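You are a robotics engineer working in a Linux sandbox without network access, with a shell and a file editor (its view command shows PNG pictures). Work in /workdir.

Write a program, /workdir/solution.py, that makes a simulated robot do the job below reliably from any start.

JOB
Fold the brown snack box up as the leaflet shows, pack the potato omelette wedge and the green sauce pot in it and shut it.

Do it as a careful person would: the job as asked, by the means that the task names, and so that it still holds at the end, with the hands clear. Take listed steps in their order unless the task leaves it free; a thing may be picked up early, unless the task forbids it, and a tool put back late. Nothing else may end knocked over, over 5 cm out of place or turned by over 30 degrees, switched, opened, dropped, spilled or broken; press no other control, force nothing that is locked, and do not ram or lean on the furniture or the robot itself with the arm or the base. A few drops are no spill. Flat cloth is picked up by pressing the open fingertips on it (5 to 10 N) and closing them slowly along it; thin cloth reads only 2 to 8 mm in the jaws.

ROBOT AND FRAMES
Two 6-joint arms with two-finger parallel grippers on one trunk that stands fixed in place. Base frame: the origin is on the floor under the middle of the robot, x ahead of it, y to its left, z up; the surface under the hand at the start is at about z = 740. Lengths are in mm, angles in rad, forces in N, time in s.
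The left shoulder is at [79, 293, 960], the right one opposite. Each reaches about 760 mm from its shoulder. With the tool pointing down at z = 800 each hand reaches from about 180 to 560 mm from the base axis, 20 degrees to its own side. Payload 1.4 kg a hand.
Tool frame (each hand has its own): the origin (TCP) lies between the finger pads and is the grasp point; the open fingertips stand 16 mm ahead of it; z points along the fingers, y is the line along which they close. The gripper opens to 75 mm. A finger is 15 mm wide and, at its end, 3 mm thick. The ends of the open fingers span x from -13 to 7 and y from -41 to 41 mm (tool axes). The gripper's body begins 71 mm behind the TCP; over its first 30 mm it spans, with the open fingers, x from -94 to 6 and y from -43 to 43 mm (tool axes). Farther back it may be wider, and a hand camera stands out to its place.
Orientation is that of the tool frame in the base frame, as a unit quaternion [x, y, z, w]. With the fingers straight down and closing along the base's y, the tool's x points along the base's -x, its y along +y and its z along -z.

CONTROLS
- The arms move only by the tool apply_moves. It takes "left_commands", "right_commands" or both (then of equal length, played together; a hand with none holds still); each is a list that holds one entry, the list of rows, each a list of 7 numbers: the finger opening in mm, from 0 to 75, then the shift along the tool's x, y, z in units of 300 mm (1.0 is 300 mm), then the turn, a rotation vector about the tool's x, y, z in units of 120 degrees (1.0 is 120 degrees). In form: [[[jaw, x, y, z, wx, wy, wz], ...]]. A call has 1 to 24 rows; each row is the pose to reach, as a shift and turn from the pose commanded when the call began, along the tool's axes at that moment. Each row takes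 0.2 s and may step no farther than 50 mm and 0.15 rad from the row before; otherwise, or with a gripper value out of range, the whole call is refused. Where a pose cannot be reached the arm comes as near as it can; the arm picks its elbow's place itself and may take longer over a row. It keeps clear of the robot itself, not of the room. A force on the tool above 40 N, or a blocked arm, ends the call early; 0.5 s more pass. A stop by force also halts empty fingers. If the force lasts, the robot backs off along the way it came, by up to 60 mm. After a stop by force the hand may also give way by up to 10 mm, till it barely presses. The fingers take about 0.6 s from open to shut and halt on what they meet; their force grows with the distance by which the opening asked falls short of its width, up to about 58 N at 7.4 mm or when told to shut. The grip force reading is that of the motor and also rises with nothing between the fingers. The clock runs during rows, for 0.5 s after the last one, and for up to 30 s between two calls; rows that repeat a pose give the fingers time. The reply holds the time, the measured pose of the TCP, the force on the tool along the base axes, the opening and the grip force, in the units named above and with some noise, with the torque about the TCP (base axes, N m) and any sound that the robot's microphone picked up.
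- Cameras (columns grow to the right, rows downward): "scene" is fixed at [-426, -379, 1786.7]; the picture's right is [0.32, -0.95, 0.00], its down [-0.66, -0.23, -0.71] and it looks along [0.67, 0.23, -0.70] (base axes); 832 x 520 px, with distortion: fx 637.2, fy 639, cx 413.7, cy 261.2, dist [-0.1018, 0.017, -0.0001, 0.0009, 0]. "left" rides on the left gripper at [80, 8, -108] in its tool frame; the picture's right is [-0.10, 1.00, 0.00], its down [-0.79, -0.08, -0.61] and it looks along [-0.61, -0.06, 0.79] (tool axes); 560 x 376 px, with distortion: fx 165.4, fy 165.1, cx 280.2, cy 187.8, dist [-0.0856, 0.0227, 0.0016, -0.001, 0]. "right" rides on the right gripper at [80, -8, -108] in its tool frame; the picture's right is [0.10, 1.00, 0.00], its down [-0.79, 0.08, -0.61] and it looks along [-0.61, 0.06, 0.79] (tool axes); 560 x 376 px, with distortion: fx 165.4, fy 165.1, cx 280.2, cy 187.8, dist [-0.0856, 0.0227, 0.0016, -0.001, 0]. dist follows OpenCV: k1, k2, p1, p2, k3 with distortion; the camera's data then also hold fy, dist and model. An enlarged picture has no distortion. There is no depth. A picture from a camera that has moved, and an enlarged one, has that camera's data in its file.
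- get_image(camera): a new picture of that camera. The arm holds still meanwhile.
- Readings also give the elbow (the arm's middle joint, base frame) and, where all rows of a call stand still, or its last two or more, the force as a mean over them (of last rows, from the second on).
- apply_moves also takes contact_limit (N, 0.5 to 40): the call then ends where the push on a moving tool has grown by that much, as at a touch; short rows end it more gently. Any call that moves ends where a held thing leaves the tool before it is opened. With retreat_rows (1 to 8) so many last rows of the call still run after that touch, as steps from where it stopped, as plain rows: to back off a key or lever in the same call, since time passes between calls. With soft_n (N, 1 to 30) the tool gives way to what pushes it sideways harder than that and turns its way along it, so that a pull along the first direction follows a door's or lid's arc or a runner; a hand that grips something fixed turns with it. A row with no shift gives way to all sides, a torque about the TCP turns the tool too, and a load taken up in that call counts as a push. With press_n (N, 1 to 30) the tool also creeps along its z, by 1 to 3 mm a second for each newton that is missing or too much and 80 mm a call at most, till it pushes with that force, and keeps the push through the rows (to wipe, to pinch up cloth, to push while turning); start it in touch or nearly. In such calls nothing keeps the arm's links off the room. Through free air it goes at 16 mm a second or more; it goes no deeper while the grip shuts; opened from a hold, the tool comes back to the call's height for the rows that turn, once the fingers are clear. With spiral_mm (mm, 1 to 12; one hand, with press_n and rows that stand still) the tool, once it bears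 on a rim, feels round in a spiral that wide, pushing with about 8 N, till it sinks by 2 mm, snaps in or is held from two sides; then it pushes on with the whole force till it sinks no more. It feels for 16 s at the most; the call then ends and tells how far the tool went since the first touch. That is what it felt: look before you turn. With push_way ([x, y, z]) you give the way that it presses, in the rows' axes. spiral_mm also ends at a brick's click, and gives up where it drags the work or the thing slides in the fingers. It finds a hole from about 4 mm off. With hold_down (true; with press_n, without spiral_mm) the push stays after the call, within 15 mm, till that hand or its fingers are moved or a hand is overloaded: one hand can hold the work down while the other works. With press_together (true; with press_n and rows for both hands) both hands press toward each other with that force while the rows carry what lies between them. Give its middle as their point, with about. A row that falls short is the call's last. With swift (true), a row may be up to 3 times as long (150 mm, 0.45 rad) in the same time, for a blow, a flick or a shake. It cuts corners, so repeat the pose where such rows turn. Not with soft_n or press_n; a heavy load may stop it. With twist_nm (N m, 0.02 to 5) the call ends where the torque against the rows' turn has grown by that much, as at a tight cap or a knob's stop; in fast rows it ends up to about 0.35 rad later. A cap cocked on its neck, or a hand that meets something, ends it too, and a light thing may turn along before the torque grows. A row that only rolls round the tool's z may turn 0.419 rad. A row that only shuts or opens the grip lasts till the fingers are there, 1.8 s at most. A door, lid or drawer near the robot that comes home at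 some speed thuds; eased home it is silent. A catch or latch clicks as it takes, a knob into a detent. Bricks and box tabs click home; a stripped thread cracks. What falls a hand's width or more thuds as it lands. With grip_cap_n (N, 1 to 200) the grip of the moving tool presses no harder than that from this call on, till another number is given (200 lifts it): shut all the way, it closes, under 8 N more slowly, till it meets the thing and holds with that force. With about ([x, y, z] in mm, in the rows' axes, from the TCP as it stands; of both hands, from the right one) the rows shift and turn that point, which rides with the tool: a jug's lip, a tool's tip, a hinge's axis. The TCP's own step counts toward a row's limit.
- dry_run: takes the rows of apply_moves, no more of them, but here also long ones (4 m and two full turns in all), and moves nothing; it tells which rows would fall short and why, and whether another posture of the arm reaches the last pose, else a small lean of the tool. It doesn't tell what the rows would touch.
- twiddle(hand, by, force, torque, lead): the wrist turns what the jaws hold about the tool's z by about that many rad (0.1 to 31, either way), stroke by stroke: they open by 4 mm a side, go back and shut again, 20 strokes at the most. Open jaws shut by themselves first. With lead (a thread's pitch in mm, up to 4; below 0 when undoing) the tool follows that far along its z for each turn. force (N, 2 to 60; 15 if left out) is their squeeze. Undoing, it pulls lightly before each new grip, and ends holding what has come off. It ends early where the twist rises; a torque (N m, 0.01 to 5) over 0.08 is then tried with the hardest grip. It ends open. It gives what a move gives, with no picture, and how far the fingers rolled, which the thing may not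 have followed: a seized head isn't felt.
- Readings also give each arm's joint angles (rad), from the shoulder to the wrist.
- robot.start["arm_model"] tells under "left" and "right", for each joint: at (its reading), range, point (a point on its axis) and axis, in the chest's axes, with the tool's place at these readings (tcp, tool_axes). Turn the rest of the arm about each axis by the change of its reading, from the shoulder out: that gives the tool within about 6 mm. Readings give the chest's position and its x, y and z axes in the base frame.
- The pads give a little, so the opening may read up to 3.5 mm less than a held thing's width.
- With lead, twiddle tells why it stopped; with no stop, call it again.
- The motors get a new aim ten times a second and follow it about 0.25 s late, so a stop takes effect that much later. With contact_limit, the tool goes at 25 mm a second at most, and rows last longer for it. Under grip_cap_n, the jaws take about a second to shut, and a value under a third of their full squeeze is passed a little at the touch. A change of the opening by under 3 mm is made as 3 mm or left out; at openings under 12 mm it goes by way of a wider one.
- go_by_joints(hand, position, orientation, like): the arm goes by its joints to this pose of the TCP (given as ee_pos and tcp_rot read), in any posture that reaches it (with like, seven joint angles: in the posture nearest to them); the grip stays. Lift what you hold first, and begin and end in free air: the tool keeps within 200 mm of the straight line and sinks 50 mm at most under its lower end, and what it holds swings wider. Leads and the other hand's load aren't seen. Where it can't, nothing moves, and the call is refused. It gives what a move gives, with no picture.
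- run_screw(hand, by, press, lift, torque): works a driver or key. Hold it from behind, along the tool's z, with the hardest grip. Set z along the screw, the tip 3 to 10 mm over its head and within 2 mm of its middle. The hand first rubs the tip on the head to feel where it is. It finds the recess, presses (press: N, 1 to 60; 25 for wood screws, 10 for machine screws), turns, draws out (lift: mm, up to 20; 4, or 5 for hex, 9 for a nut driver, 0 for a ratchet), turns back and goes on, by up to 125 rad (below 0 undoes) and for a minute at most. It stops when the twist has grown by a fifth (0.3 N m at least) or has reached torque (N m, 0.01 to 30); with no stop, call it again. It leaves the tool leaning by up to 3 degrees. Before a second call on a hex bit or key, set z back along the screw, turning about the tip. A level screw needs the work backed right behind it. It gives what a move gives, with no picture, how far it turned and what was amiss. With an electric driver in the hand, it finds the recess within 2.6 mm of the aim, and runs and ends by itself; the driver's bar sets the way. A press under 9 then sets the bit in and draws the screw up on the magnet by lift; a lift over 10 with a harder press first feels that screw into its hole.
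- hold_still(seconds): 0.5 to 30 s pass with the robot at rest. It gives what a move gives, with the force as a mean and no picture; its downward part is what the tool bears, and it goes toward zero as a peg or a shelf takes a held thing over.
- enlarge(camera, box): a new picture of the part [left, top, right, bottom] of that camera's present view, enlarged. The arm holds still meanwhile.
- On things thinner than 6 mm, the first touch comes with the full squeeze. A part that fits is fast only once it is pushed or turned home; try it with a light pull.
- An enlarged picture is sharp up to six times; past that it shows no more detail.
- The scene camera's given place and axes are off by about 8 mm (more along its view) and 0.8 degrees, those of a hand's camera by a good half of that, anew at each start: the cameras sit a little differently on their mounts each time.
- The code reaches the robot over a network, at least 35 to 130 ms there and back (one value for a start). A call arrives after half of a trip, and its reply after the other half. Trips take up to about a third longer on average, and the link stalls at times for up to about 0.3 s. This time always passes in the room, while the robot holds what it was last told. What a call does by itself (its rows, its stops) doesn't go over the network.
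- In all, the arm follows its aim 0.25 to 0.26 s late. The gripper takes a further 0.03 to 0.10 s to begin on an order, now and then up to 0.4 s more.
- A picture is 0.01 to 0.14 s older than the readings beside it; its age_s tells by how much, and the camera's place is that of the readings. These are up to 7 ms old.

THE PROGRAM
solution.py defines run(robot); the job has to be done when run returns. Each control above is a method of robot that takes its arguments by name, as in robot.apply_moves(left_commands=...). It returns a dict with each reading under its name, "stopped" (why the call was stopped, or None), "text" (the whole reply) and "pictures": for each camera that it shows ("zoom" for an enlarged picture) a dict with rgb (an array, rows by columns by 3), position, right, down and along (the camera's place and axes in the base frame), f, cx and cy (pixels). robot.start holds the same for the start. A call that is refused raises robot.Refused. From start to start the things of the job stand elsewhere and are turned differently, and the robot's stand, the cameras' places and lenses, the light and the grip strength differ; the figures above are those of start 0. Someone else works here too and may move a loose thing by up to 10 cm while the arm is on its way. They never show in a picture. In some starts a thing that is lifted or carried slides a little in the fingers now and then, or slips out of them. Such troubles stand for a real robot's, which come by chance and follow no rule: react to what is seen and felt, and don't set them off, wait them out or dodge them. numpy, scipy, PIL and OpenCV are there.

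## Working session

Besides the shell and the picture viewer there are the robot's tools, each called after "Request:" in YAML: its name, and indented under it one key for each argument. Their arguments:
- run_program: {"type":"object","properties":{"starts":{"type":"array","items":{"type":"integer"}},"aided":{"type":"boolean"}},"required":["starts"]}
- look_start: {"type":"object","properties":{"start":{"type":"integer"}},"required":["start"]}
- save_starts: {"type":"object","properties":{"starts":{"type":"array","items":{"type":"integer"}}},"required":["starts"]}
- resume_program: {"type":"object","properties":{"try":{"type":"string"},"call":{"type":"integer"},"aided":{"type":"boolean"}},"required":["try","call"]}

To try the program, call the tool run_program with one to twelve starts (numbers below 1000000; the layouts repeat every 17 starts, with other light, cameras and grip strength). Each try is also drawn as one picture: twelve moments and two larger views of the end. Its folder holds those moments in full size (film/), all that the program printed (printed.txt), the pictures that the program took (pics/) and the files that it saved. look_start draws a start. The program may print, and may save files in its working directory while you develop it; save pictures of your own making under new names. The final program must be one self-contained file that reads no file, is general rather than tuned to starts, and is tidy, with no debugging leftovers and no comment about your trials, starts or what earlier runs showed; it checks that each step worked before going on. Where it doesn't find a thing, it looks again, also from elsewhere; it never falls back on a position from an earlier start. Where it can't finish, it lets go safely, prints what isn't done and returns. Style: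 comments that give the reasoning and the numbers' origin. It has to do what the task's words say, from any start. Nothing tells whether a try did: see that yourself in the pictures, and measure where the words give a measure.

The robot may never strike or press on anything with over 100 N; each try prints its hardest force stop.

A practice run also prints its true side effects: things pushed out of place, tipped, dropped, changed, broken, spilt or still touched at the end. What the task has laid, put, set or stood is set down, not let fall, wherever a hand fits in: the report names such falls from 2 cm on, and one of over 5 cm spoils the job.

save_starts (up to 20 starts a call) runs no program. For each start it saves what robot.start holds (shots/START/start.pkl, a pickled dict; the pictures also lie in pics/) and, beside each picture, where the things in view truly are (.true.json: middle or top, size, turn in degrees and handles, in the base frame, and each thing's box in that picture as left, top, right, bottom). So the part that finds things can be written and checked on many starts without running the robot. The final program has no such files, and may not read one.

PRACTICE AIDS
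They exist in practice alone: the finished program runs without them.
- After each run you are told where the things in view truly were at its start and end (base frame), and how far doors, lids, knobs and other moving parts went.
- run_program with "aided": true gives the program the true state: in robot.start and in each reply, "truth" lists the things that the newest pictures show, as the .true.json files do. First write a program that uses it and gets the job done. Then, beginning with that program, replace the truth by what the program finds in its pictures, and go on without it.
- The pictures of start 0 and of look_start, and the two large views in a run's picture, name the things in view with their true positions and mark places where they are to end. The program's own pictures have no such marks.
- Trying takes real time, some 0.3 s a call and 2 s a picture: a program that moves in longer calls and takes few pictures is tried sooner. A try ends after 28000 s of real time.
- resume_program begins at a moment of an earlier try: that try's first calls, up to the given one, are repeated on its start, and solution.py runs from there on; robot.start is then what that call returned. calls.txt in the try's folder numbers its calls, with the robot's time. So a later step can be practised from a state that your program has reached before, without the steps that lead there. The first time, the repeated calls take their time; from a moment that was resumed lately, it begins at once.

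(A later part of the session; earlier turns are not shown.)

```bash
cd /workdir; ls; ls src dev; wc -l src/* dev/*.py
```

```text
dev
pics
runs
shots
solution.py
src
start0
view_all.py
dev:
aid.py
base.py
cal.py
calfit.pkl
core.py
e1.py
e10.py
e11.py
e12.py
e13.py
e14.py
e15.py
e16.py
e17.py
e18.py
e19.py
e2.py
e3.py
e4.py
e5.py
e6.py
e7.py
e8.py
e9.py
id1.py
lay.py
mk.sh
mont.py
plan.py
rect.py
sim.py
steps.py
t1.py
t10.py
t11.py
t12.py
t2.py
t3.py
t4.py
t5.py
t6.py
t7.py
t8.py
t9.py
topv.py
vis.py
x1.py

src:
a_geo.py
b_arm.py
c_room.py
data.pkl
mk.sh
sim.py
t.py
x_data.py
     191 src/a_geo.py
     218 src/b_arm.py
     224 src/c_room.py
   73131 src/data.pkl
       2 src/mk.sh
      26 src/sim.py
       4 src/t.py
      31 src/x_data.py
      29 dev/aid.py
     117 dev/base.py
       1 dev/cal.py
     125 dev/core.py
      20 dev/e1.py
      16 dev/e10.py
       7 dev/e11.py
      30 dev/e12.py
      21 dev/e13.py
      14 dev/e14.py
      18 dev/e15.py
      10 dev/e16.py
      21 dev/e17.py
      12 dev/e18.py
      11 dev/e19.py
      34 dev/e2.py
      37 dev/e3.py
      26 dev/e4.py
      35 dev/e5.py
      44 dev/e6.py
      23 dev/e7.py
      27 dev/e8.py
      19 dev/e9.py
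      22 dev/id1.py
      18 dev/lay.py
      10 dev/mont.py
     132 dev/plan.py
      15 dev/rect.py
      37 dev/sim.py
     201 dev/steps.py
       9 dev/t1.py
      12 dev/t10.py
      11 dev/t11.py
      21 dev/t12.py
      21 dev/t2.py
      31 dev/t3.py
       8 dev/t4.py
      35 dev/t5.py
      47 dev/t6.py
      51 dev/t7.py
      63 dev/t8.py
      11 dev/t9.py
      23 dev/topv.py
     131 dev/vis.py
       9 dev/x1.py
   75442 total
```

```bash
cd /workdir; cat src/a_geo.py src/b_arm.py
```

```text
"""Fold the flat snack box, pack the omelette wedge and the sauce pot, and shut the lid.

The box is a chain of rigid panels. One filter fits that model to the hand cameras' pictures and so
follows the box's place, every crease's angle and the arms' own errors. Each step is chosen from the
angles last seen, so a step that did not work is done again. Lengths are in mm, forces in N, crease
angles in degrees. Poses are 4 x 4 matrices; a hand's pose is that of the middle of its fingertips.
"""
import math

import cv2
import numpy as np

HANDS = ('left', 'right')
TABLE = 740.0
UP = np.array([0, 0, 1.0])
rad = math.radians


class Setback(Exception):
    """A step cannot go on as planned; the hands withdraw and the job is looked at afresh."""


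class Stuck(Exception):
    """The job cannot be finished."""


# ------------------------------------------------------------------ geometry

def sind(angle):
    return math.sin(rad(angle))


def cosd(angle):
    return math.cos(rad(angle))


def norm(v):
    return np.linalg.norm(v, axis=-1)


def unit(v):
    v = np.asarray(v, float)
    return v / (norm(v)[..., None] + 1e-12)


def rot(vector):
    return cv2.Rodrigues(np.array(vector, float))[0]


def turn(x=0, y=0, z=0):
    """The rotation whose vector is given in degrees."""
    return rot(np.radians([x, y, z]))


def rot_vector(R):
    w = np.array([R[2, 1] - R[1, 2], R[0, 2] - R[2, 0], R[1, 0] - R[0, 1]]) / 2
    sine, cosine = norm(w), (np.trace(R) - 1) / 2
    if sine < 1e-4 and cosine < 0:
        return cv2.Rodrigues(R)[0][:, 0]
    return w * (math.atan2(sine, cosine) / sine if sine > 1e-9 else 1)


def nearest_rotation(columns):
    U, _, V = np.linalg.svd(np.array(columns, float).T)
    return U @ V


def axes(z, x):
    z = unit(z)
    x = unit(x - z * np.dot(x, z))
    return np.c_[x, np.cross(z, x), z]


def pose(place, R=np.eye(3)):
    """One pose, or an array of them where places or rotations are stacked."""
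    place = np.asarray(place, float)
    T = np.zeros(np.broadcast_shapes(place.shape[:-1], R.shape[:-2]) + (4, 4))
    T[..., :3, :3], T[..., :3, 3], T[..., 3, 3] = R, place, 1
    return T


def on_table(x, y, yaw=0):
    return pose([x, y, TABLE], turn(z=yaw))


def flat(T):
    """The reverse of on_table."""
    return np.array([T[0, 3], T[1, 3], math.degrees(math.atan2(T[1, 0], T[0, 0]))])


def inv(T):
    return pose(-T[:3, :3].T @ T[:3, 3], T[:3, :3].T)


def apply(T, points):
    return np.asarray(points, float) @ np.swapaxes(T[..., :3, :3], -1, -2) + (
        T[:3, 3] if T.ndim == 2 else T[..., None, :3, 3])


def shift(T, by):
    T = T.copy()
    T[..., :3, 3] += by
    return T


def about(point, vector):
    R = rot(vector)
    return pose(point - R @ np.asarray(point, float), R)


def between(A, B, part):
    R = A[:3, :3] @ rot(rot_vector(A[:3, :3].T @ B[:3, :3]) * part)
    return pose(A[:3, 3] + (B[:3, 3] - A[:3, 3]) * part, R)


def distance(A, B):
    """The shift (mm) and the turn (rad) between two poses."""
    return norm(A[:3, 3] - B[:3, 3]), norm(rot_vector(A[:3, :3].T @ B[:3, :3]))


# ------------------------------------------------------------------ the box and the things
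# Box frame: origin under the middle of the floor, y toward the front wall, z up.
# The outlines are the die-cut's, measured on the flat blank.

CARD = 1.6


def mirrored(*half):
    return list(half) + [(-x, y) for x, y in half[::-1]]


def sided(sign, *corners):
    return [(sign * x, y) for x, y in corners][::sign]


# name: (parent, a point on the crease, direction away from the crease, outline anticlockwise)
WALL = (81, -59.6), (142.6, -59.6), (142.6, 59.6), (81, 59.6)
EAR = (82.5, 59.6), (141.2, 59.6), (141.2, 99.5), (131.5, 118.8), (82.5, 118.8)
PANELS = {
    'floor': (None, None, None, mirrored((81, -62), (81, 62))),
    'wall+': ('floor', (81, 0), (1, 0), sided(1, *WALL)),
    'wall-': ('floor', (-81, 0), (-1, 0), sided(-1, *WALL)),
    'ear+': ('wall+', (0, 59.6), (0, 1), sided(1, *EAR)),
    'ear-': ('wall-', (0, 59.6), (0, 1), sided(-1, *EAR)),
    'front': ('floor', (0, 62), (0, 1), mirrored((82, 62), (82, 124))),
    'top': ('front', (0, 124), (0, 1), mirrored((78.7, 124), (78.7, 129))),
    'inner': ('top', (0, 129), (0, 1), mirrored((78.5, 129), (75.5, 188.2))),
    'back': ('floor', (0, -62), (0, -1), mirrored((80.6, -124), (80.6, -62))),
    'lid': ('back', (0, -124), (0, -1), mirrored((77.2, -241), (77.2, -124))),
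    'flap': ('lid', (0, -241), (0, -1), mirrored((61.4, -294.6), (73.1, -241))),
}
NAMES = list(PANELS)
CREASES = NAMES[1:]
OUTLINES = {name: np.array(panel[3], float) for name, panel in PANELS.items()}

# Footprints in each thing's own frame. The pot is 54 across its lid; the wedge is a sector of
# radius 75 and 38 degrees whose origin is its centre of weight, 47 from the point.
HEIGHT = {'pot': 25, 'wedge': 24}
FOOTPRINT = {
    'pot': np.array([(27 * cosd(a), 27 * sind(a), 0) for a in range(0, 360, 20)]),
    'wedge': np.array([(-47, 0, 0)] + [(75 * cosd(a) - 47, 75 * sind(a), 0) for a in (-19, -9, 0, 9, 19)]),
}


def panel_frames(angles):
    """For each panel, the pose that takes it from the flat blank to its folded place."""
    frames = {'floor': np.eye(4)}
    for name in CREASES:
        parent, point, (dx, dy), _ = PANELS[name]
        frames[name] = frames[parent] @ about([*point, CARD / 2], np.array([dy, -dx, 0]) * rad(angles.get(name, 0)))
    return frames


def panel_corners(angles):
    frames = panel_frames(angles)
    return [apply(frames[name], np.c_[xy, np.full(len(xy), CARD / 2)]) for name, xy in OUTLINES.items()]


def panel_distance(name, frame, points):
    local = apply(inv(frame), points)
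    beside = np.maximum(np.maximum(OUTLINES[name].min(0) - local[..., :2], local[..., :2] - OUTLINES[name].max(0)), 0)
    return np.sqrt((beside ** 2).sum(-1) + (local[..., 2] - CARD / 2) ** 2) - CARD / 2


def crease_frame(name):
    """A frame on the middle of a crease of the flat blank, x across the panel; and the panel's width."""
    _, point, across, _ = PANELS[name]
    middle = OUTLINES[name].mean(0)
    origin = middle + np.dot(point - middle, across) * np.array(across)
    return pose([*origin, 0], axes(UP, [*across, 0])), ((OUTLINES[name] - origin) @ across).max()


# ------------------------------------------------------------------ the arms

JOINTS = [0, 1, 3, 4, 5, 6]  # the third of the seven readings is a joint that this arm lacks
TIP = pose([0, 0, 16])  # the fingertips from the TCP
CAMERA = pose([80, 0, -124])  # the hand camera from the fingertips
# The joints' servos: stiffness (N m per rad) and the lead that overcomes their friction (rad).
STIFFNESS = np.array([80, 80, 80, 10, 10, 10])
FRICTION = np.array([5, 11, 11, 7, 4, 5]) / 1000
# What the motor readings miss, as the hand cameras show it: bending (rad per N m), and play that
# is taken up against the last motion and by the arm's weight (rad).
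BENDING = np.array([0, .52, .42, 6, 1.1, 0]) / 1000
PLAY = np.array([2.6, .74, .15, .43, 1, 1]) / 1000
SAG = np.array([0, 2.2, 0, 2.8, 3.8, 0]) / 1000
LINK_KG = np.array([1.47, .98, .47, .35, .6])
# The spread of the errors that are new at each start: joint zeros, the camera's mount (shift, turn)
# and the arm's foot (shift, tilt).
ERROR_SPREAD = np.array([.01, .01, .01, .03, .03, .05] + [4] * 3 + [.005] * 3 + [8, 4, 2.5, .004, .004, 1e-4])


class Arm:
    """Kinematics of one arm, its estimated errors, and what it was last told."""

    def __init__(self, name, start):
        model, chest = start['arm_model'][name], np.array([0, 0, 960])
        self.name, self.side = name, 1 if name == 'left' else -1
        self.q0 = np.array(model['at'])[JOINTS]
        self.points = np.array(model['point'])[JOINTS] + chest
        self.axes = unit(np.array(model['axis'])[JOINTS])
        self.low, self.high = np.array(model['range'])[JOINTS].T
        self.tips0 = pose(model['tcp'] + chest, nearest_rotation(model['tool_axes'])) @ TIP
        self.errors = np.zeros(len(ERROR_SPREAD))
        self.way = np.zeros(6)  # which way each joint last turned, -1 to 1
        self.read(start)
        self.jaw = self.opening
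        self.restart()

    def read(self, reply):
        x, y, z, w = unit(reply[self.name + '_tcp_rot'])
        vector = unit([x, y, z]) * 2 * math.atan2(norm([x, y, z]), w)
        self.reading = pose(reply[self.name + '_ee_pos'], rot(vector)) @ TIP
        self.q = np.array(reply[self.name + '_joint angles'])[JOINTS]
        self.opening = reply[self.name + '_opening']

    def restart(self):
        """Go on from where the arm is."""
        self.command, self.q_aim, self.aim = self.reading, self.q.copy(), self.tips()
        self.push, self.anchored = np.zeros(3), False

    def nominal(self, q):
        """The fingertips' pose and the joints' points and axes, as the robot reckons them."""
        R, t, points, axes_now = np.eye(3), np.zeros(3), np.empty((6, 3)), np.empty((6, 3))
        for i in range(6):
            points[i], axes_now[i] = R @ self.points[i] + t, R @ self.axes[i]
            R = R @ rot(self.axes[i] * (q[i] - self.q0[i]))
            t = points[i] - R @ self.points[i]
        return pose(t, R) @ self.tips0, points, axes_now

    def slack(self, q, way):
        """How far the links have turned beyond the motors."""
        T, P, A = self.nominal(q)
        centres = np.array([*(P[1:4] + P[2:5]) / 2, P[5], apply(T, [-35, 0, -106])])
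        load = np.zeros(6)
        for i in range(1, 6):
            lever = LINK_KG[i - 1:] @ (centres[i - 1:] - P[i])
            load[i] = .00981 * (lever[0] * A[i, 1] - lever[1] * A[i, 0])
        return BENDING * load + SAG * np.tanh(load / .15) - PLAY * way

    def foot(self, errors):
        # The stand gives under the arm: on average 2 mm down and 0.015 rad of tilt.
        return pose(errors[12:15] - 2 * UP) @ about(self.points[0], errors[15:] + [0, -.015, 0])

    def real(self, q, errors=None, slack=None):
        """As nominal, but where things truly are."""
        errors = self.errors if errors is None else errors
        T, P, A = self.nominal(q + errors[:6] + (self.slack(q, self.way) if slack is None else slack))
        T[:3, 3] -= 1.65 * (unit(P[2] - P[1]) + unit(P[3] - P[2]))  # both long links are that much short
        foot = self.foot(errors)
        return foot @ T, apply(foot, P), A @ foot[:3, :3].T

    def tips(self):
        """Where the fingertips are now."""
        return self.real(self.q)[0] @ inv(self.nominal(self.q)[0]) @ self.reading

    def joints_near(self, T, q):
        """Damped Newton steps from q to the joints for the true pose T; and the miss (1 rad as 200 mm)."""
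        for _ in range(20):
            now, P, A = self.real(q)
            miss = np.r_[T[:3, 3] - now[:3, 3], 200 * rot_vector(T[:3, :3] @ now[:3, :3].T)]
            if norm(miss) < .05:
                break
            J = np.c_[np.cross(A, now[:3, 3] - P), 200 * A].T
            step = np.linalg.solve(J.T @ J + 25 * np.eye(6), J.T @ miss)
            q = np.clip(q + step * min(1, .5 / (abs(step).max() + 1e-9)), self.low, self.high)
        return q, norm(miss)

    def command_for(self, q, push):
        """The pose to ask for so that the soft joints come to q and the fingertips push as given."""
        T, P, A = self.nominal(q)
        torque = np.cross(A, T[:3, 3] - P) @ push / 1000
        return self.nominal(q + self.way * FRICTION + torque / STIFFNESS)[0]

    def posture(self, T):
        """In closed form, for any array of poses: the joints, the reach to spare (mm), and points on the links.

        The lengths are those of the robot's arm model: upper arm, forearm and the wrist's offsets.
        """
        foot, shoulder, upper, fore = self.foot(self.errors), np.array([*self.points[0][:2], 960]), 262.3, 250.6
        T = inv(foot) @ T
        x, z = T[..., :3, 0], T[..., :3, 2]
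        wrist = T[..., :3, 3] - 44 * x - 182.3 * z
        out = unit((wrist - shoulder) * [1, 1, 0])
        pitch = np.arctan2((z * out).sum(-1), z[..., 2]) % (2 * np.pi)
        swing = np.arcsin(np.clip((z * np.cross(UP, out)).sum(-1), -1, 1))
        link = np.cos(pitch)[..., None] * out - np.sin(pitch)[..., None] * UP
        roll = np.arctan2((x * np.cross(z, link)).sum(-1), (x * link).sum(-1))
        far = ((wrist - shoulder) * out).sum(-1) - 20 - 74 * np.sin(pitch)
        high = wrist[..., 2] - shoulder[2] - 74 * np.cos(pitch)
        span = np.hypot(far, high)
        bend = np.arccos(np.clip((span ** 2 - upper ** 2 - fore ** 2) / (2 * upper * fore), -1, 1))
        lift = np.arctan2(far, high) - np.arctan2(fore * np.sin(bend), upper + fore * np.cos(bend))
        q = np.stack([-self.side * np.arctan2(out[..., 1], out[..., 0]), lift, bend + .24, pitch - lift - bend - .24,
                      np.pi / 2 + self.side * swing, -self.side * roll], -1) - self.errors[:6]
        spare = np.minimum(upper + fore - 6 - span, (np.minimum(q - self.low, self.high - q).min(-1) - .05) * 200)
        root = shoulder + 20 * out
        elbow = root + upper * (out * np.sin(lift)[..., None] + UP * np.cos(lift)[..., None])
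        end = root + out * far[..., None] + UP * high[..., None]
        links = [wrist + 55 * link, wrist + 80 * link, end, end + 30 * link]
        links += [elbow + (end - elbow) * t for t in (0, .2, .4, .6, .8)]
        return q, spare, apply(foot, np.stack(links, -2))


class Rig:
    """Moves the arms along true poses."""

    def __init__(self, robot):
        self.robot, self.heard = robot, ''
        self.arms = [Arm(name, robot.start) for name in HANDS]

    def other(self, arm):
        return self.arms[arm is self.arms[0]]

    def take(self, reply):
        self.heard += ' '.join(line for line in reply['text'].split('\n') if 'heard' in line)
        for arm in self.arms:
            arm.read(reply)

    def wait(self, seconds):
        self.take(self.robot.hold_still(seconds=seconds))

    def anchor(self, arm):
        """Rows count from the commanded pose, which is not reported; go_by_joints sets it to a known one."""
        T = arm.command @ inv(TIP)
        vector = rot_vector(T[:3, :3])
        quaternion = [*(unit(vector) * math.sin(norm(vector) / 2)).tolist(), math.cos(norm(vector) / 2)]
        try:
            self.take(self.robot.go_by_joints(hand=arm.name, position=T[:3, 3].tolist(), orientation=quaternion,
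                                              like=np.insert(arm.q, 2, 0).tolist()))
        except self.robot.Refused:
            return
        arm.anchored = True

    def go(self, arm, path, **options):
        self.go_together({arm: path}, **options)

    def go_together(self, paths, step=20, twist=.1, hold=1, **options):
        """Follow paths of equal length. A waypoint is a pose, or (pose, jaw) or (pose, jaw, push).

        A row takes 0.2 s, so step (mm) and twist (rad) set the speed; hold repeats the last row.
        """
        rows = {arm: [] for arm in paths}
        for waypoints in zip(*paths.values()):
            waypoints = [w if isinstance(w, tuple) else (w,) for w in waypoints]
            longest = np.max([distance(arm.aim, w[0]) for arm, w in zip(paths, waypoints)], 0)
            count = max(1, math.ceil((longest / [step, twist]).max() - .01))
            for arm, w in zip(paths, waypoints):
                jaw = w[1] if len(w) > 1 else arm.jaw
                push = w[2] if len(w) > 2 else np.zeros(3)
                for part in np.arange(1, count + 1) / count:
                    q, miss = arm.joints_near(between(arm.aim, w[0], part), arm.q_aim)
                    if miss > 25:
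                        self.abort(paths, f'the {arm.name} hand cannot reach its way')
                    arm.way, arm.q_aim = np.clip(arm.way + (q - arm.q_aim) / .002, -1, 1), q
                    command = arm.command_for(q, arm.push + (push - arm.push) * part)
                    rows[arm].append((command, arm.jaw + (jaw - arm.jaw) * part))
                arm.aim, arm.jaw, arm.push = w[0], jaw, push
        self.play(rows, hold, options)

    def play(self, rows, hold, options):
        """Cut the rows to the robot's limits (50 mm and 0.15 rad a row, 24 rows a call) and send them."""
        short, last = {arm: [] for arm in rows}, {arm: arm.command for arm in rows}
        for row in zip(*rows.values()):
            longest = np.max([distance(last[arm] @ inv(TIP), T @ inv(TIP)) for arm, (T, _) in zip(rows, row)], 0)
            count = max(1, math.ceil((longest / [46, .14]).max()))
            for arm, (T, jaw) in zip(rows, row):
                short[arm] += [(between(last[arm], T, (i + 1) / count), jaw) for i in range(count)]
                last[arm] = T
        for own in short.values():
            own += own[-1:] * hold
        size = math.ceil(len(own) / math.ceil(len(own) / 24))
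        for first in range(0, len(own), size):
            commands = {}
            for arm in rows:
                moves = [(TIP @ inv(arm.command) @ T @ inv(TIP), jaw) for T, jaw in short[arm][first:first + size]]
                commands[arm.name + '_commands'] = [[
                    np.r_[np.clip(jaw, 0, 75), D[:3, 3] / 300, rot_vector(D[:3, :3]) / rad(120)].tolist()
                    for D, jaw in moves]]
                arm.command = short[arm][first:first + size][-1][0]
            reply = self.robot.apply_moves(**commands, **options)
            self.take(reply)
            if reply['stopped'] or 'out of reach' in reply['text']:
                self.abort(rows, f"a move fell short ({reply['stopped'] or 'out of reach'})")

    def abort(self, arms, why):
        for arm in arms:
            arm.restart()
        raise Setback(why)
```

```bash
cd /workdir; cat src/c_room.py src/x_data.py src/sim.py src/mk.sh src/t.py
```

```text
# ------------------------------------------------------------------ keeping clear

def fine_hand():
    """The gripper as spheres: x, y, z, radius, and the share of the opening that moves each along y."""
    spheres = []
    # A finger tapers: for each depth behind its tip, its thickness, its far side in x and a count.
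    for z, thick, side, count in ((-2, 2.4, -6, 3), (-8, 3.2, -11, 3), (-15, 4.2, -18, 3), (-23, 5.6, -25, 4),
                                  (-32, 7.5, -33, 4), (-43, 11.5, -43, 4), (-56, 17, -58, 4), (-74, 23, -92, 5)):
        spheres += [(x, s * thick / 2, z, thick / 2, s / 2) for s in (1, -1)
                    for x in np.linspace(side + thick / 2, 6 - thick / 2, count)]
    spheres += [(x, y, -97, 14, 0) for x in (-82, -44, -6) for y in (-32, 0, 32)]  # rail
    spheres += [(-44, 0, z, 31, 0) for z in (-125, -155, -190)]  # motor
    spheres += [(x, 0, -138, 7, 0) for x in (5, 25, 45, 65)] + [(90, 0, -136, 26, 0)]  # camera on its stalk
    return np.array(spheres)


FINE = fine_hand()
FINGERS = FINE[:, 4] != 0
COARSE = np.array([(x, s * y, z, r, s / 2) for s in (1, -1)
                   for x, y, z, r in ((0, 1, -4, 7), (-6, 2, -20, 13), (-15, 4, -38, 21), (-26, 8, -58, 30))]
                  + [(x, y, -88, 25, 0) for x in (-72, -16) for y in (-22, 22)]
                  + [(-44, 0, z, 33, 0) for z in (-125, -155, -190)] + [(45, 0, -138, 15, 0), (90, 0, -136, 26, 0)])
ARM_RADII = np.r_[COARSE[:, 3], 32, 32, [36] * 7]
# The robot refuses to bring its two gripper motors within 145 mm or its wrists within 150 mm.
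SHY_RADII = np.r_[COARSE[:12, 3], 62, 62, 62, COARSE[15:, 3], 48, 48, 68, 40, [36] * 5]


def hand_points(model, T, jaw):
    jaw = np.broadcast_to(jaw, T.shape[:-2])
    return apply(T, model[:, :3] + np.multiply.outer(jaw, model[:, 4])[..., None] * [0, 1, 0])


def arm_points(arm, T, jaw):
    return np.concatenate([hand_points(COARSE, T, jaw), arm.posture(T)[2]], -2)


def between_arms(X, Y):
    """The room between two arms, given as arm_points."""
    squares = (X * X).sum(-1)[..., :, None] + (Y * Y).sum(-1)[..., None, :] - 2 * X @ np.swapaxes(Y, -1, -2)
    return (np.sqrt(np.maximum(squares, 0)) - SHY_RADII[:, None] - SHY_RADII).min((-1, -2)) - 12


def solid_distance(excess):
    """Distance from a solid, given how far points lie beyond each of its square faces."""
    return norm(np.maximum(excess, 0)) + np.minimum(excess.max(-1), 0)


def footprint_distance(name, place, points):
    corners = apply(place, FOOTPRINT[name])[:, :2]
    outward = unit((np.roll(corners, -1, 0) - corners)[:, ::-1] * [1, -1])
    return (points[..., :2] @ outward.T - (corners * outward).sum(1)).max(-1)


def box_room(T, jaw, angles, touch=()):
    """The room between hand poses in the box frame and the table or the panels that stand up.

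    The fingers may meet the panels named in touch, and their ends may meet whatever lies flat.
    """
    X, radii = hand_points(FINE, T, jaw), FINE[:, 3]
    room = (X[..., 2] - radii)[..., FINE[:, 2] < -20].min(-1) + 2
    for name, frame in panel_frames(angles).items():
        if frame[2, 2] < .97 or abs(frame[2, 3]) > 30:
            use = ~FINGERS if name in touch else slice(None)
            room = np.minimum(room, (panel_distance(name, frame, X[..., use, :]) - radii[use]).min(-1) - 1)
    return room


def merit(room):
    """Room is welcome up to 15 mm, and a lack of it weighs heavily."""
    return np.minimum(room, 15) + .02 * np.minimum(room, 60) + 4 * np.minimum(room, 0)


class Strokes:
    """Alternative paths (choice, step) for one hand in the box frame, with the creases' angles at each step."""

    def __init__(self, T, jaw, states, touch=(), cost=0, tags=None):
        jaw, cost = np.broadcast_to(jaw, T.shape[1]), np.broadcast_to(cost, len(T))
        keep, room = np.arange(len(T)), np.full(len(T), 99.0)
        for step, angles in enumerate(states):
            room = np.minimum(room, box_room(T[keep, step], jaw[step], angles, touch))
            good = room >= min(-6, room.max())
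            keep, room = keep[good], room[good]
        self.T, self.jaw, self.room, self.cost = T[keep], jaw, room, cost[keep]
        self.tags = [None if tags is None else tags[i] for i in keep]


class Planner(Rig):
    """Knows where things stand, and finds ways and strokes that keep clear of them."""

    def __init__(self, robot):
        super().__init__(robot)
        self.box = None
        self.angles = dict.fromkeys(CREASES, 0.0)
        self.things = {}  # name: pose of its underside
        self.leaflet = None  # pose of the middle of its lower edge, y toward its back
        self.edge = None  # the table's near edge: inward normal and offset

    def leaflet_distance(self, points):
        """The leaflet is an A3 sheet that leans at 63 degrees on a prop 193 deep."""
        if self.leaflet is None:
            return np.full(points.shape[:-1], 999.0)
        x, y, z = np.moveaxis(apply(inv(self.leaflet), points), -1, 0)
        profile = np.maximum(np.maximum(.452 * z - .892 * y, .976 * (y - 193) + .217 * z), z - 265)
        return solid_distance(np.stack([profile, abs(x) - 210], -1))

    def inside_edge(self, points):
        return points[..., :2] @ self.edge[0] - self.edge[1]

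    def room(self, arm, T, jaw, ignore=()):
        """For each pose, the room left by the robot itself, the leaflet and the loose things."""
        X = arm_points(arm, T, jaw)
        # The beam that carries the arms, and the post on it.
        stand = np.minimum(solid_distance(abs(X - [5, 0, 880]) - [105, 440, 25]), norm(X[..., :2]) - 60)
        room = (np.minimum(stand, self.leaflet_distance(X) - 4) - ARM_RADII).min(-1) - 6
        # The robot refuses to bring fingers, gripper and wrist nearer to its trunk than this.
        P = apply(T, [[0, 0, -16], [-44, 0, -90], [-44, 0, -182]])
        room = np.minimum(room, (P[..., 0] - [206, 246, 240] + np.maximum(P[..., 2] - 950, 0)).min(-1))
        for name, place in self.things.items():
            near = (norm(T[..., :3, 3] - place[:3, 3]) < 220) & (T[..., 2, 3] < TABLE + 80)
            if name not in ignore and near.any():
                P = hand_points(FINE, T[near], np.broadcast_to(jaw, near.shape)[near])
                beyond = np.stack([footprint_distance(name, place, P), P[..., 2] - place[2, 3] - HEIGHT[name]], -1)
                room[near] = np.minimum(room[near], (solid_distance(beyond) - FINE[:, 3]).min(-1) - 3)
        return room

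    def rate(self, arm, strokes, box, ignore=(), count=250):
        """The best choices among strokes for the box at that pose: their indices, room and merit."""
        T = box @ strokes.T
        q, spare, _ = arm.posture(T)
        flips = abs(np.diff(q, axis=1)).max((1, 2), initial=0) > 2.5
        room = np.where(flips, -99, np.minimum(strokes.room, spare.min(1)))
        order = np.argsort(strokes.cost - merit(room))[:3 * count]
        T, room = T[order], room[order]
        room = np.minimum(room, self.room(arm, T, strokes.jaw, ignore).min(1))
        # Fingertips that come down to the table's height need the table under them.
        tips = hand_points(COARSE[[0, 4]], T, strokes.jaw)
        room = np.minimum(room, np.where(tips[..., 2] < TABLE + 16, self.inside_edge(tips) - 8, 99).min((1, 2)))
        score = merit(room) - strokes.cost[order]
        best = np.argsort(-score)[:count]
        return order[best], room[best], score[best]

    def plan(self, arm, box, lead, *others):
        """Choose from lead for this arm and from each (strokes, steps of lead meanwhile) for the other arm.

        Returns the merit, the least room, and the chosen indices.
        """
        index, room, score = self.rate(arm, lead, box, count=40)
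        X, chosen, mate = arm_points(arm, box @ lead.T[index], lead.jaw), [index], self.other(arm)
        for strokes, meanwhile in others:
            if room.max() < -25:
                return -999, room.max(), None
            own, own_room, own_score = self.rate(mate, strokes, box, count=600 // strokes.T.shape[1])
            Y = arm_points(mate, box @ strokes.T[own, 1:], strokes.jaw[1:])
            gap = np.array([between_arms(x[meanwhile, None, None], Y).min((0, 2)) for x in X])
            total = own_score + .5 * np.minimum(gap, 25) + 4 * np.minimum(gap, 0)
            pick = total.argmax(1)
            score = score + total.max(1)
            room = np.minimum(room, np.minimum(own_room[pick], gap[np.arange(len(pick)), pick]))
            chosen.append(own[pick])
        best = score.argmax()
        return score[best], room[best], [c[best] for c in chosen]

    def choose(self, arm, strokes, what):
        """The best of the strokes for one arm while the other stays where it is."""
        index, room, score = self.rate(arm, strokes, self.box)
        gap = self.from_other(arm, self.box @ strokes.T[index], strokes.jaw).min(1)
        best = np.argmax(score + .5 * np.minimum(gap, 25) + 4 * np.minimum(gap, 0))
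        if min(room[best], gap[best]) < -8:
            raise Setback(f'there is no room to {what}')
        return index[best]

    def from_other(self, arm, T, jaw):
        mate = self.other(arm)
        return between_arms(arm_points(arm, T, jaw), arm_points(mate, mate.aim, mate.jaw))

    def free_room(self, arm, T, jaw):
        """For each pose, the room left by everything, with nothing to be touched."""
        room = np.minimum(self.room(arm, T, jaw), self.from_other(arm, T, jaw))
        if self.box is not None:
            room = np.minimum(room, box_room(inv(self.box) @ T, jaw, self.angles))
        return room

    def raised(self, arm, inward=0, lift=-.1, elbow=1.55, wrist=1.45):
        """A pose given by its joints that has the fingertips above the leaflet's top (z = 1005)."""
        return arm.real(np.array([inward, lift, elbow, wrist, np.pi / 2, 0]), slack=0)[0]

    def go_home(self, arm):
        if distance(arm.aim, self.raised(arm))[0] > 15:
            self.travel(arm, self.raised(arm))

    def way(self, arm, goal, jaw):
        """A way by the joints to the goal, straight if that is clear, else over and around; and its room."""
        def over(T, z, back=0):
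            return shift(T, [*(arm.points[0] - T[:3, 3])[:2] * back, max(z - T[2, 3], 0)])

        home, best = self.raised(arm), None
        detours = [[]] + [[over(arm.aim, *v), over(goal, *v)] for v in ((860,), (930,), (900, .18), (980, .18), (1030,))]
        detours += [[home]] + [[over(arm.aim, *v), home, over(goal, *v)] for v in ((900,), (950, .18), (1030,))]
        for detour in detours:
            corners = np.clip(arm.posture(np.array([arm.aim, *detour, goal]))[0], arm.low + .03, arm.high - .03)
            corners[:, 2] = np.maximum(corners[:, 2], .5)  # keeps the elbow off its straight, singular pose
            path = []
            for q0, q1 in zip(corners, corners[1:]):
                count = math.ceil(abs((q1 - q0) * [1.6, 1.6, 1.2, 1, 1, 1]).max() / .12 + 1e-6)
                path += [arm.real(q0 + (q1 - q0) * (i + 1) / count, slack=0)[0] for i in range(count)]
            path = np.array(path[:-1] + [goal])
            dip = min(arm.aim[2, 3], goal[2, 3]) - path[:, 2, 3].min()
            room = min(self.free_room(arm, path, max(jaw, arm.jaw)).min(), 25 - dip)
            if best is None or room > best[1] + 3:
                best = path, room
            if room > 12:
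                break
        return best

    def travel(self, arm, goal, jaw=None, pace=1):
        jaw = arm.jaw if jaw is None else jaw
        path, room = self.way(arm, goal, jaw)
        if room < min(-6, self.free_room(arm, arm.aim[None], arm.jaw)[0]):
            raise Setback(f'the {arm.name} hand has no clear way')
        if not arm.anchored:
            self.anchor(arm)
        self.go(arm, [(T, jaw) for T in path], step=60 * pace, twist=.2 * pace, hold=0)

import pickle
def truth(o): return {t['name'].replace('brown snack box ','').replace('brown snack ',''):t for t in o.get('truth',[])}
def run(robot):
    g=Planner(robot); D=[]; T=truth(robot.start)
    def snap(kind,a,box=None):
        o=robot.enlarge(camera=a.name,box=box) if box else robot.get_image(camera=a.name); p=next(iter(o['pictures'].values())); T.update(truth(o))
        p=dict(p,rgb=cv2.imencode('.png',p['rgb'])[1]); D.append((kind,a.name,a.q.copy(),a.way.copy(),a.reading.copy(),a.opening,p))
    for a in sorted(g.arms,key=lambda a:-a.side*a.aim[1,3]): g.travel(a,g.raised(a,a.q[0]),75); g.go_home(a)
    for a in g.arms:
        snap('home',a); snap('tips',a,[190,130,370,250])
        g.travel(a,g.raised(a,.45,0,1.3,1.2)); g.wait(.5); snap('far',a)
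        g.travel(a,g.raised(a,.75,.1,1.3,1.48)); g.wait(.5); snap('mid',a); g.go_home(a)
    b=T['box']; g.box=on_table(*b['centre'][:2],b['yaw']-180)
    t=T.get('leaflet',{'centre':[950,-100],'yaw':90}); L=on_table(*t['centre'][:2],t['yaw'])
    if apply(inv(L),g.box[:3,3])[1]>0: L=L@pose([0,0,0],turn(z=180))
    g.leaflet=L@pose([0,-96.5,0]); rng=np.random.default_rng(0)
    for a in g.arms:
        n=1500; P=apply(g.box,rng.uniform([-150,-170,85],[150,170,170],(n,3)))
        R=np.array([turn(*rng.uniform(-42,42,2))@axes(-UP,[cosd(t),sind(t),0]) for t in rng.uniform(0,360,n)]); C=pose(P,R)
        q,spare,_=a.posture(C); eye=apply(C,CAMERA[None,:3,3])[:,0]; hit=eye+R[:,:,2]*((TABLE-eye[:,2])/R[:,2,2])[:,None]
        ok=(spare>20)&(g.free_room(a,C,0)>35)&(norm(apply(inv(g.box),hit)-[0,0,0])<130); C,q=C[ok],q[ok]*[2,1,1,1.5,1.5,1]; print(a.name,ok.sum())
        pick=[int(np.argmax(norm(q-q.mean(0))))]
        while len(pick)<10: pick.append(int(np.argmax(norm(q[:,None]-q[pick]).min(1))))
        while pick:
            i=min(pick,key=lambda i:abs(q[i]-a.q*[2,1,1,1.5,1.5,1]).max()); pick.remove(i)
            try: g.travel(a,C[i],0)
            except Setback as e: print(e); continue
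            snap('cal',a)
        g.go_home(a)
    st={k:v for k,v in robot.start.items() if k!='pictures'}
    pickle.dump((st,T,D),open('data.pkl','wb'))
# kinematic stand-in for the robot: checks that the code runs
import sys,json,time,pickle
exec(open('../solution.py').read())
from scipy.spatial.transform import Rotation
class Fake:
    def __init__(s,k):
        s.start=pickle.load(open(f'../shots/{k}/start.pkl','rb')); T={}
        for c in('scene','left','right'):
            for t in json.load(open(f'../shots/{k}/pics/000_{c}.true.json'))['things']: T[t['name']]=t
        s.start['truth']=list(T.values()); s.o=dict(s.start,text=''); s.a={h:Arm(h,s.start) for h in HANDS}; s.n=0; s.t=0
    def apply_moves(s,**kw):
        s.n+=1; s.o=dict(s.o,stopped=None,text=''); s.t+=.6+.2*len(kw.get('left_commands',kw.get('right_commands'))[0])
        for h in HANDS:
            if h+'_commands' in kw:
                r=kw[h+'_commands'][0][-1]; a=s.a[h]; T=pose(s.o[h+'_ee_pos'],Rotation.from_quat(s.o[h+'_tcp_rot']).as_matrix())@pose(np.array(r[1:4])*300,rot(np.array(r[4:])*rad(120)))
                s.o[h+'_ee_pos']=T[:3,3].tolist(); s.o[h+'_tcp_rot']=Rotation.from_matrix(T[:3,:3]).as_quat().tolist(); s.o[h+'_opening']=r[0]
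                s.o[h+'_joint angles']=np.insert(a.posture(a.foot(a.errors)@T@TIP)[0],2,0).tolist()
        return s.o
    class Refused(Exception): pass
    def go_by_joints(s,**k): return s.o
    def hold_still(s,seconds): s.t+=seconds; return s.o
    def get_image(s,**k): return s.o
    enlarge=get_image
if __name__=='__main__':
  for k in sys.argv[1:]:
    t=time.time(); r=Fake(int(k)); run(r); print(k,'calls',r.n,'sim',round(r.t),'cpu',round(time.time()-t))
#!/bin/bash
cat "$@" > ../solution.py
from sim import *
r=Fake(16); g=Planner(r); a=g.arms[0]
for q in([0,0,1.5,1.4],[0,-.1,1.6,1.4],[0,-.2,1.6,1.45],[0,-.1,1.5,1.45],[.5,0,1.4,1.45],[.6,.1,1.2,1.45],[.5,0,1.3,1.2],[.7,.15,1.2,1.48]):
    T=a.real(np.r_[q,1.57,q[0]*0])[0]; print(q,T[:3,3].round(),round(math.degrees(math.acos(-T[2,2]))),apply(T,CAMERA[:3,3]).round(),g.room(a,T[None],75).round())
```

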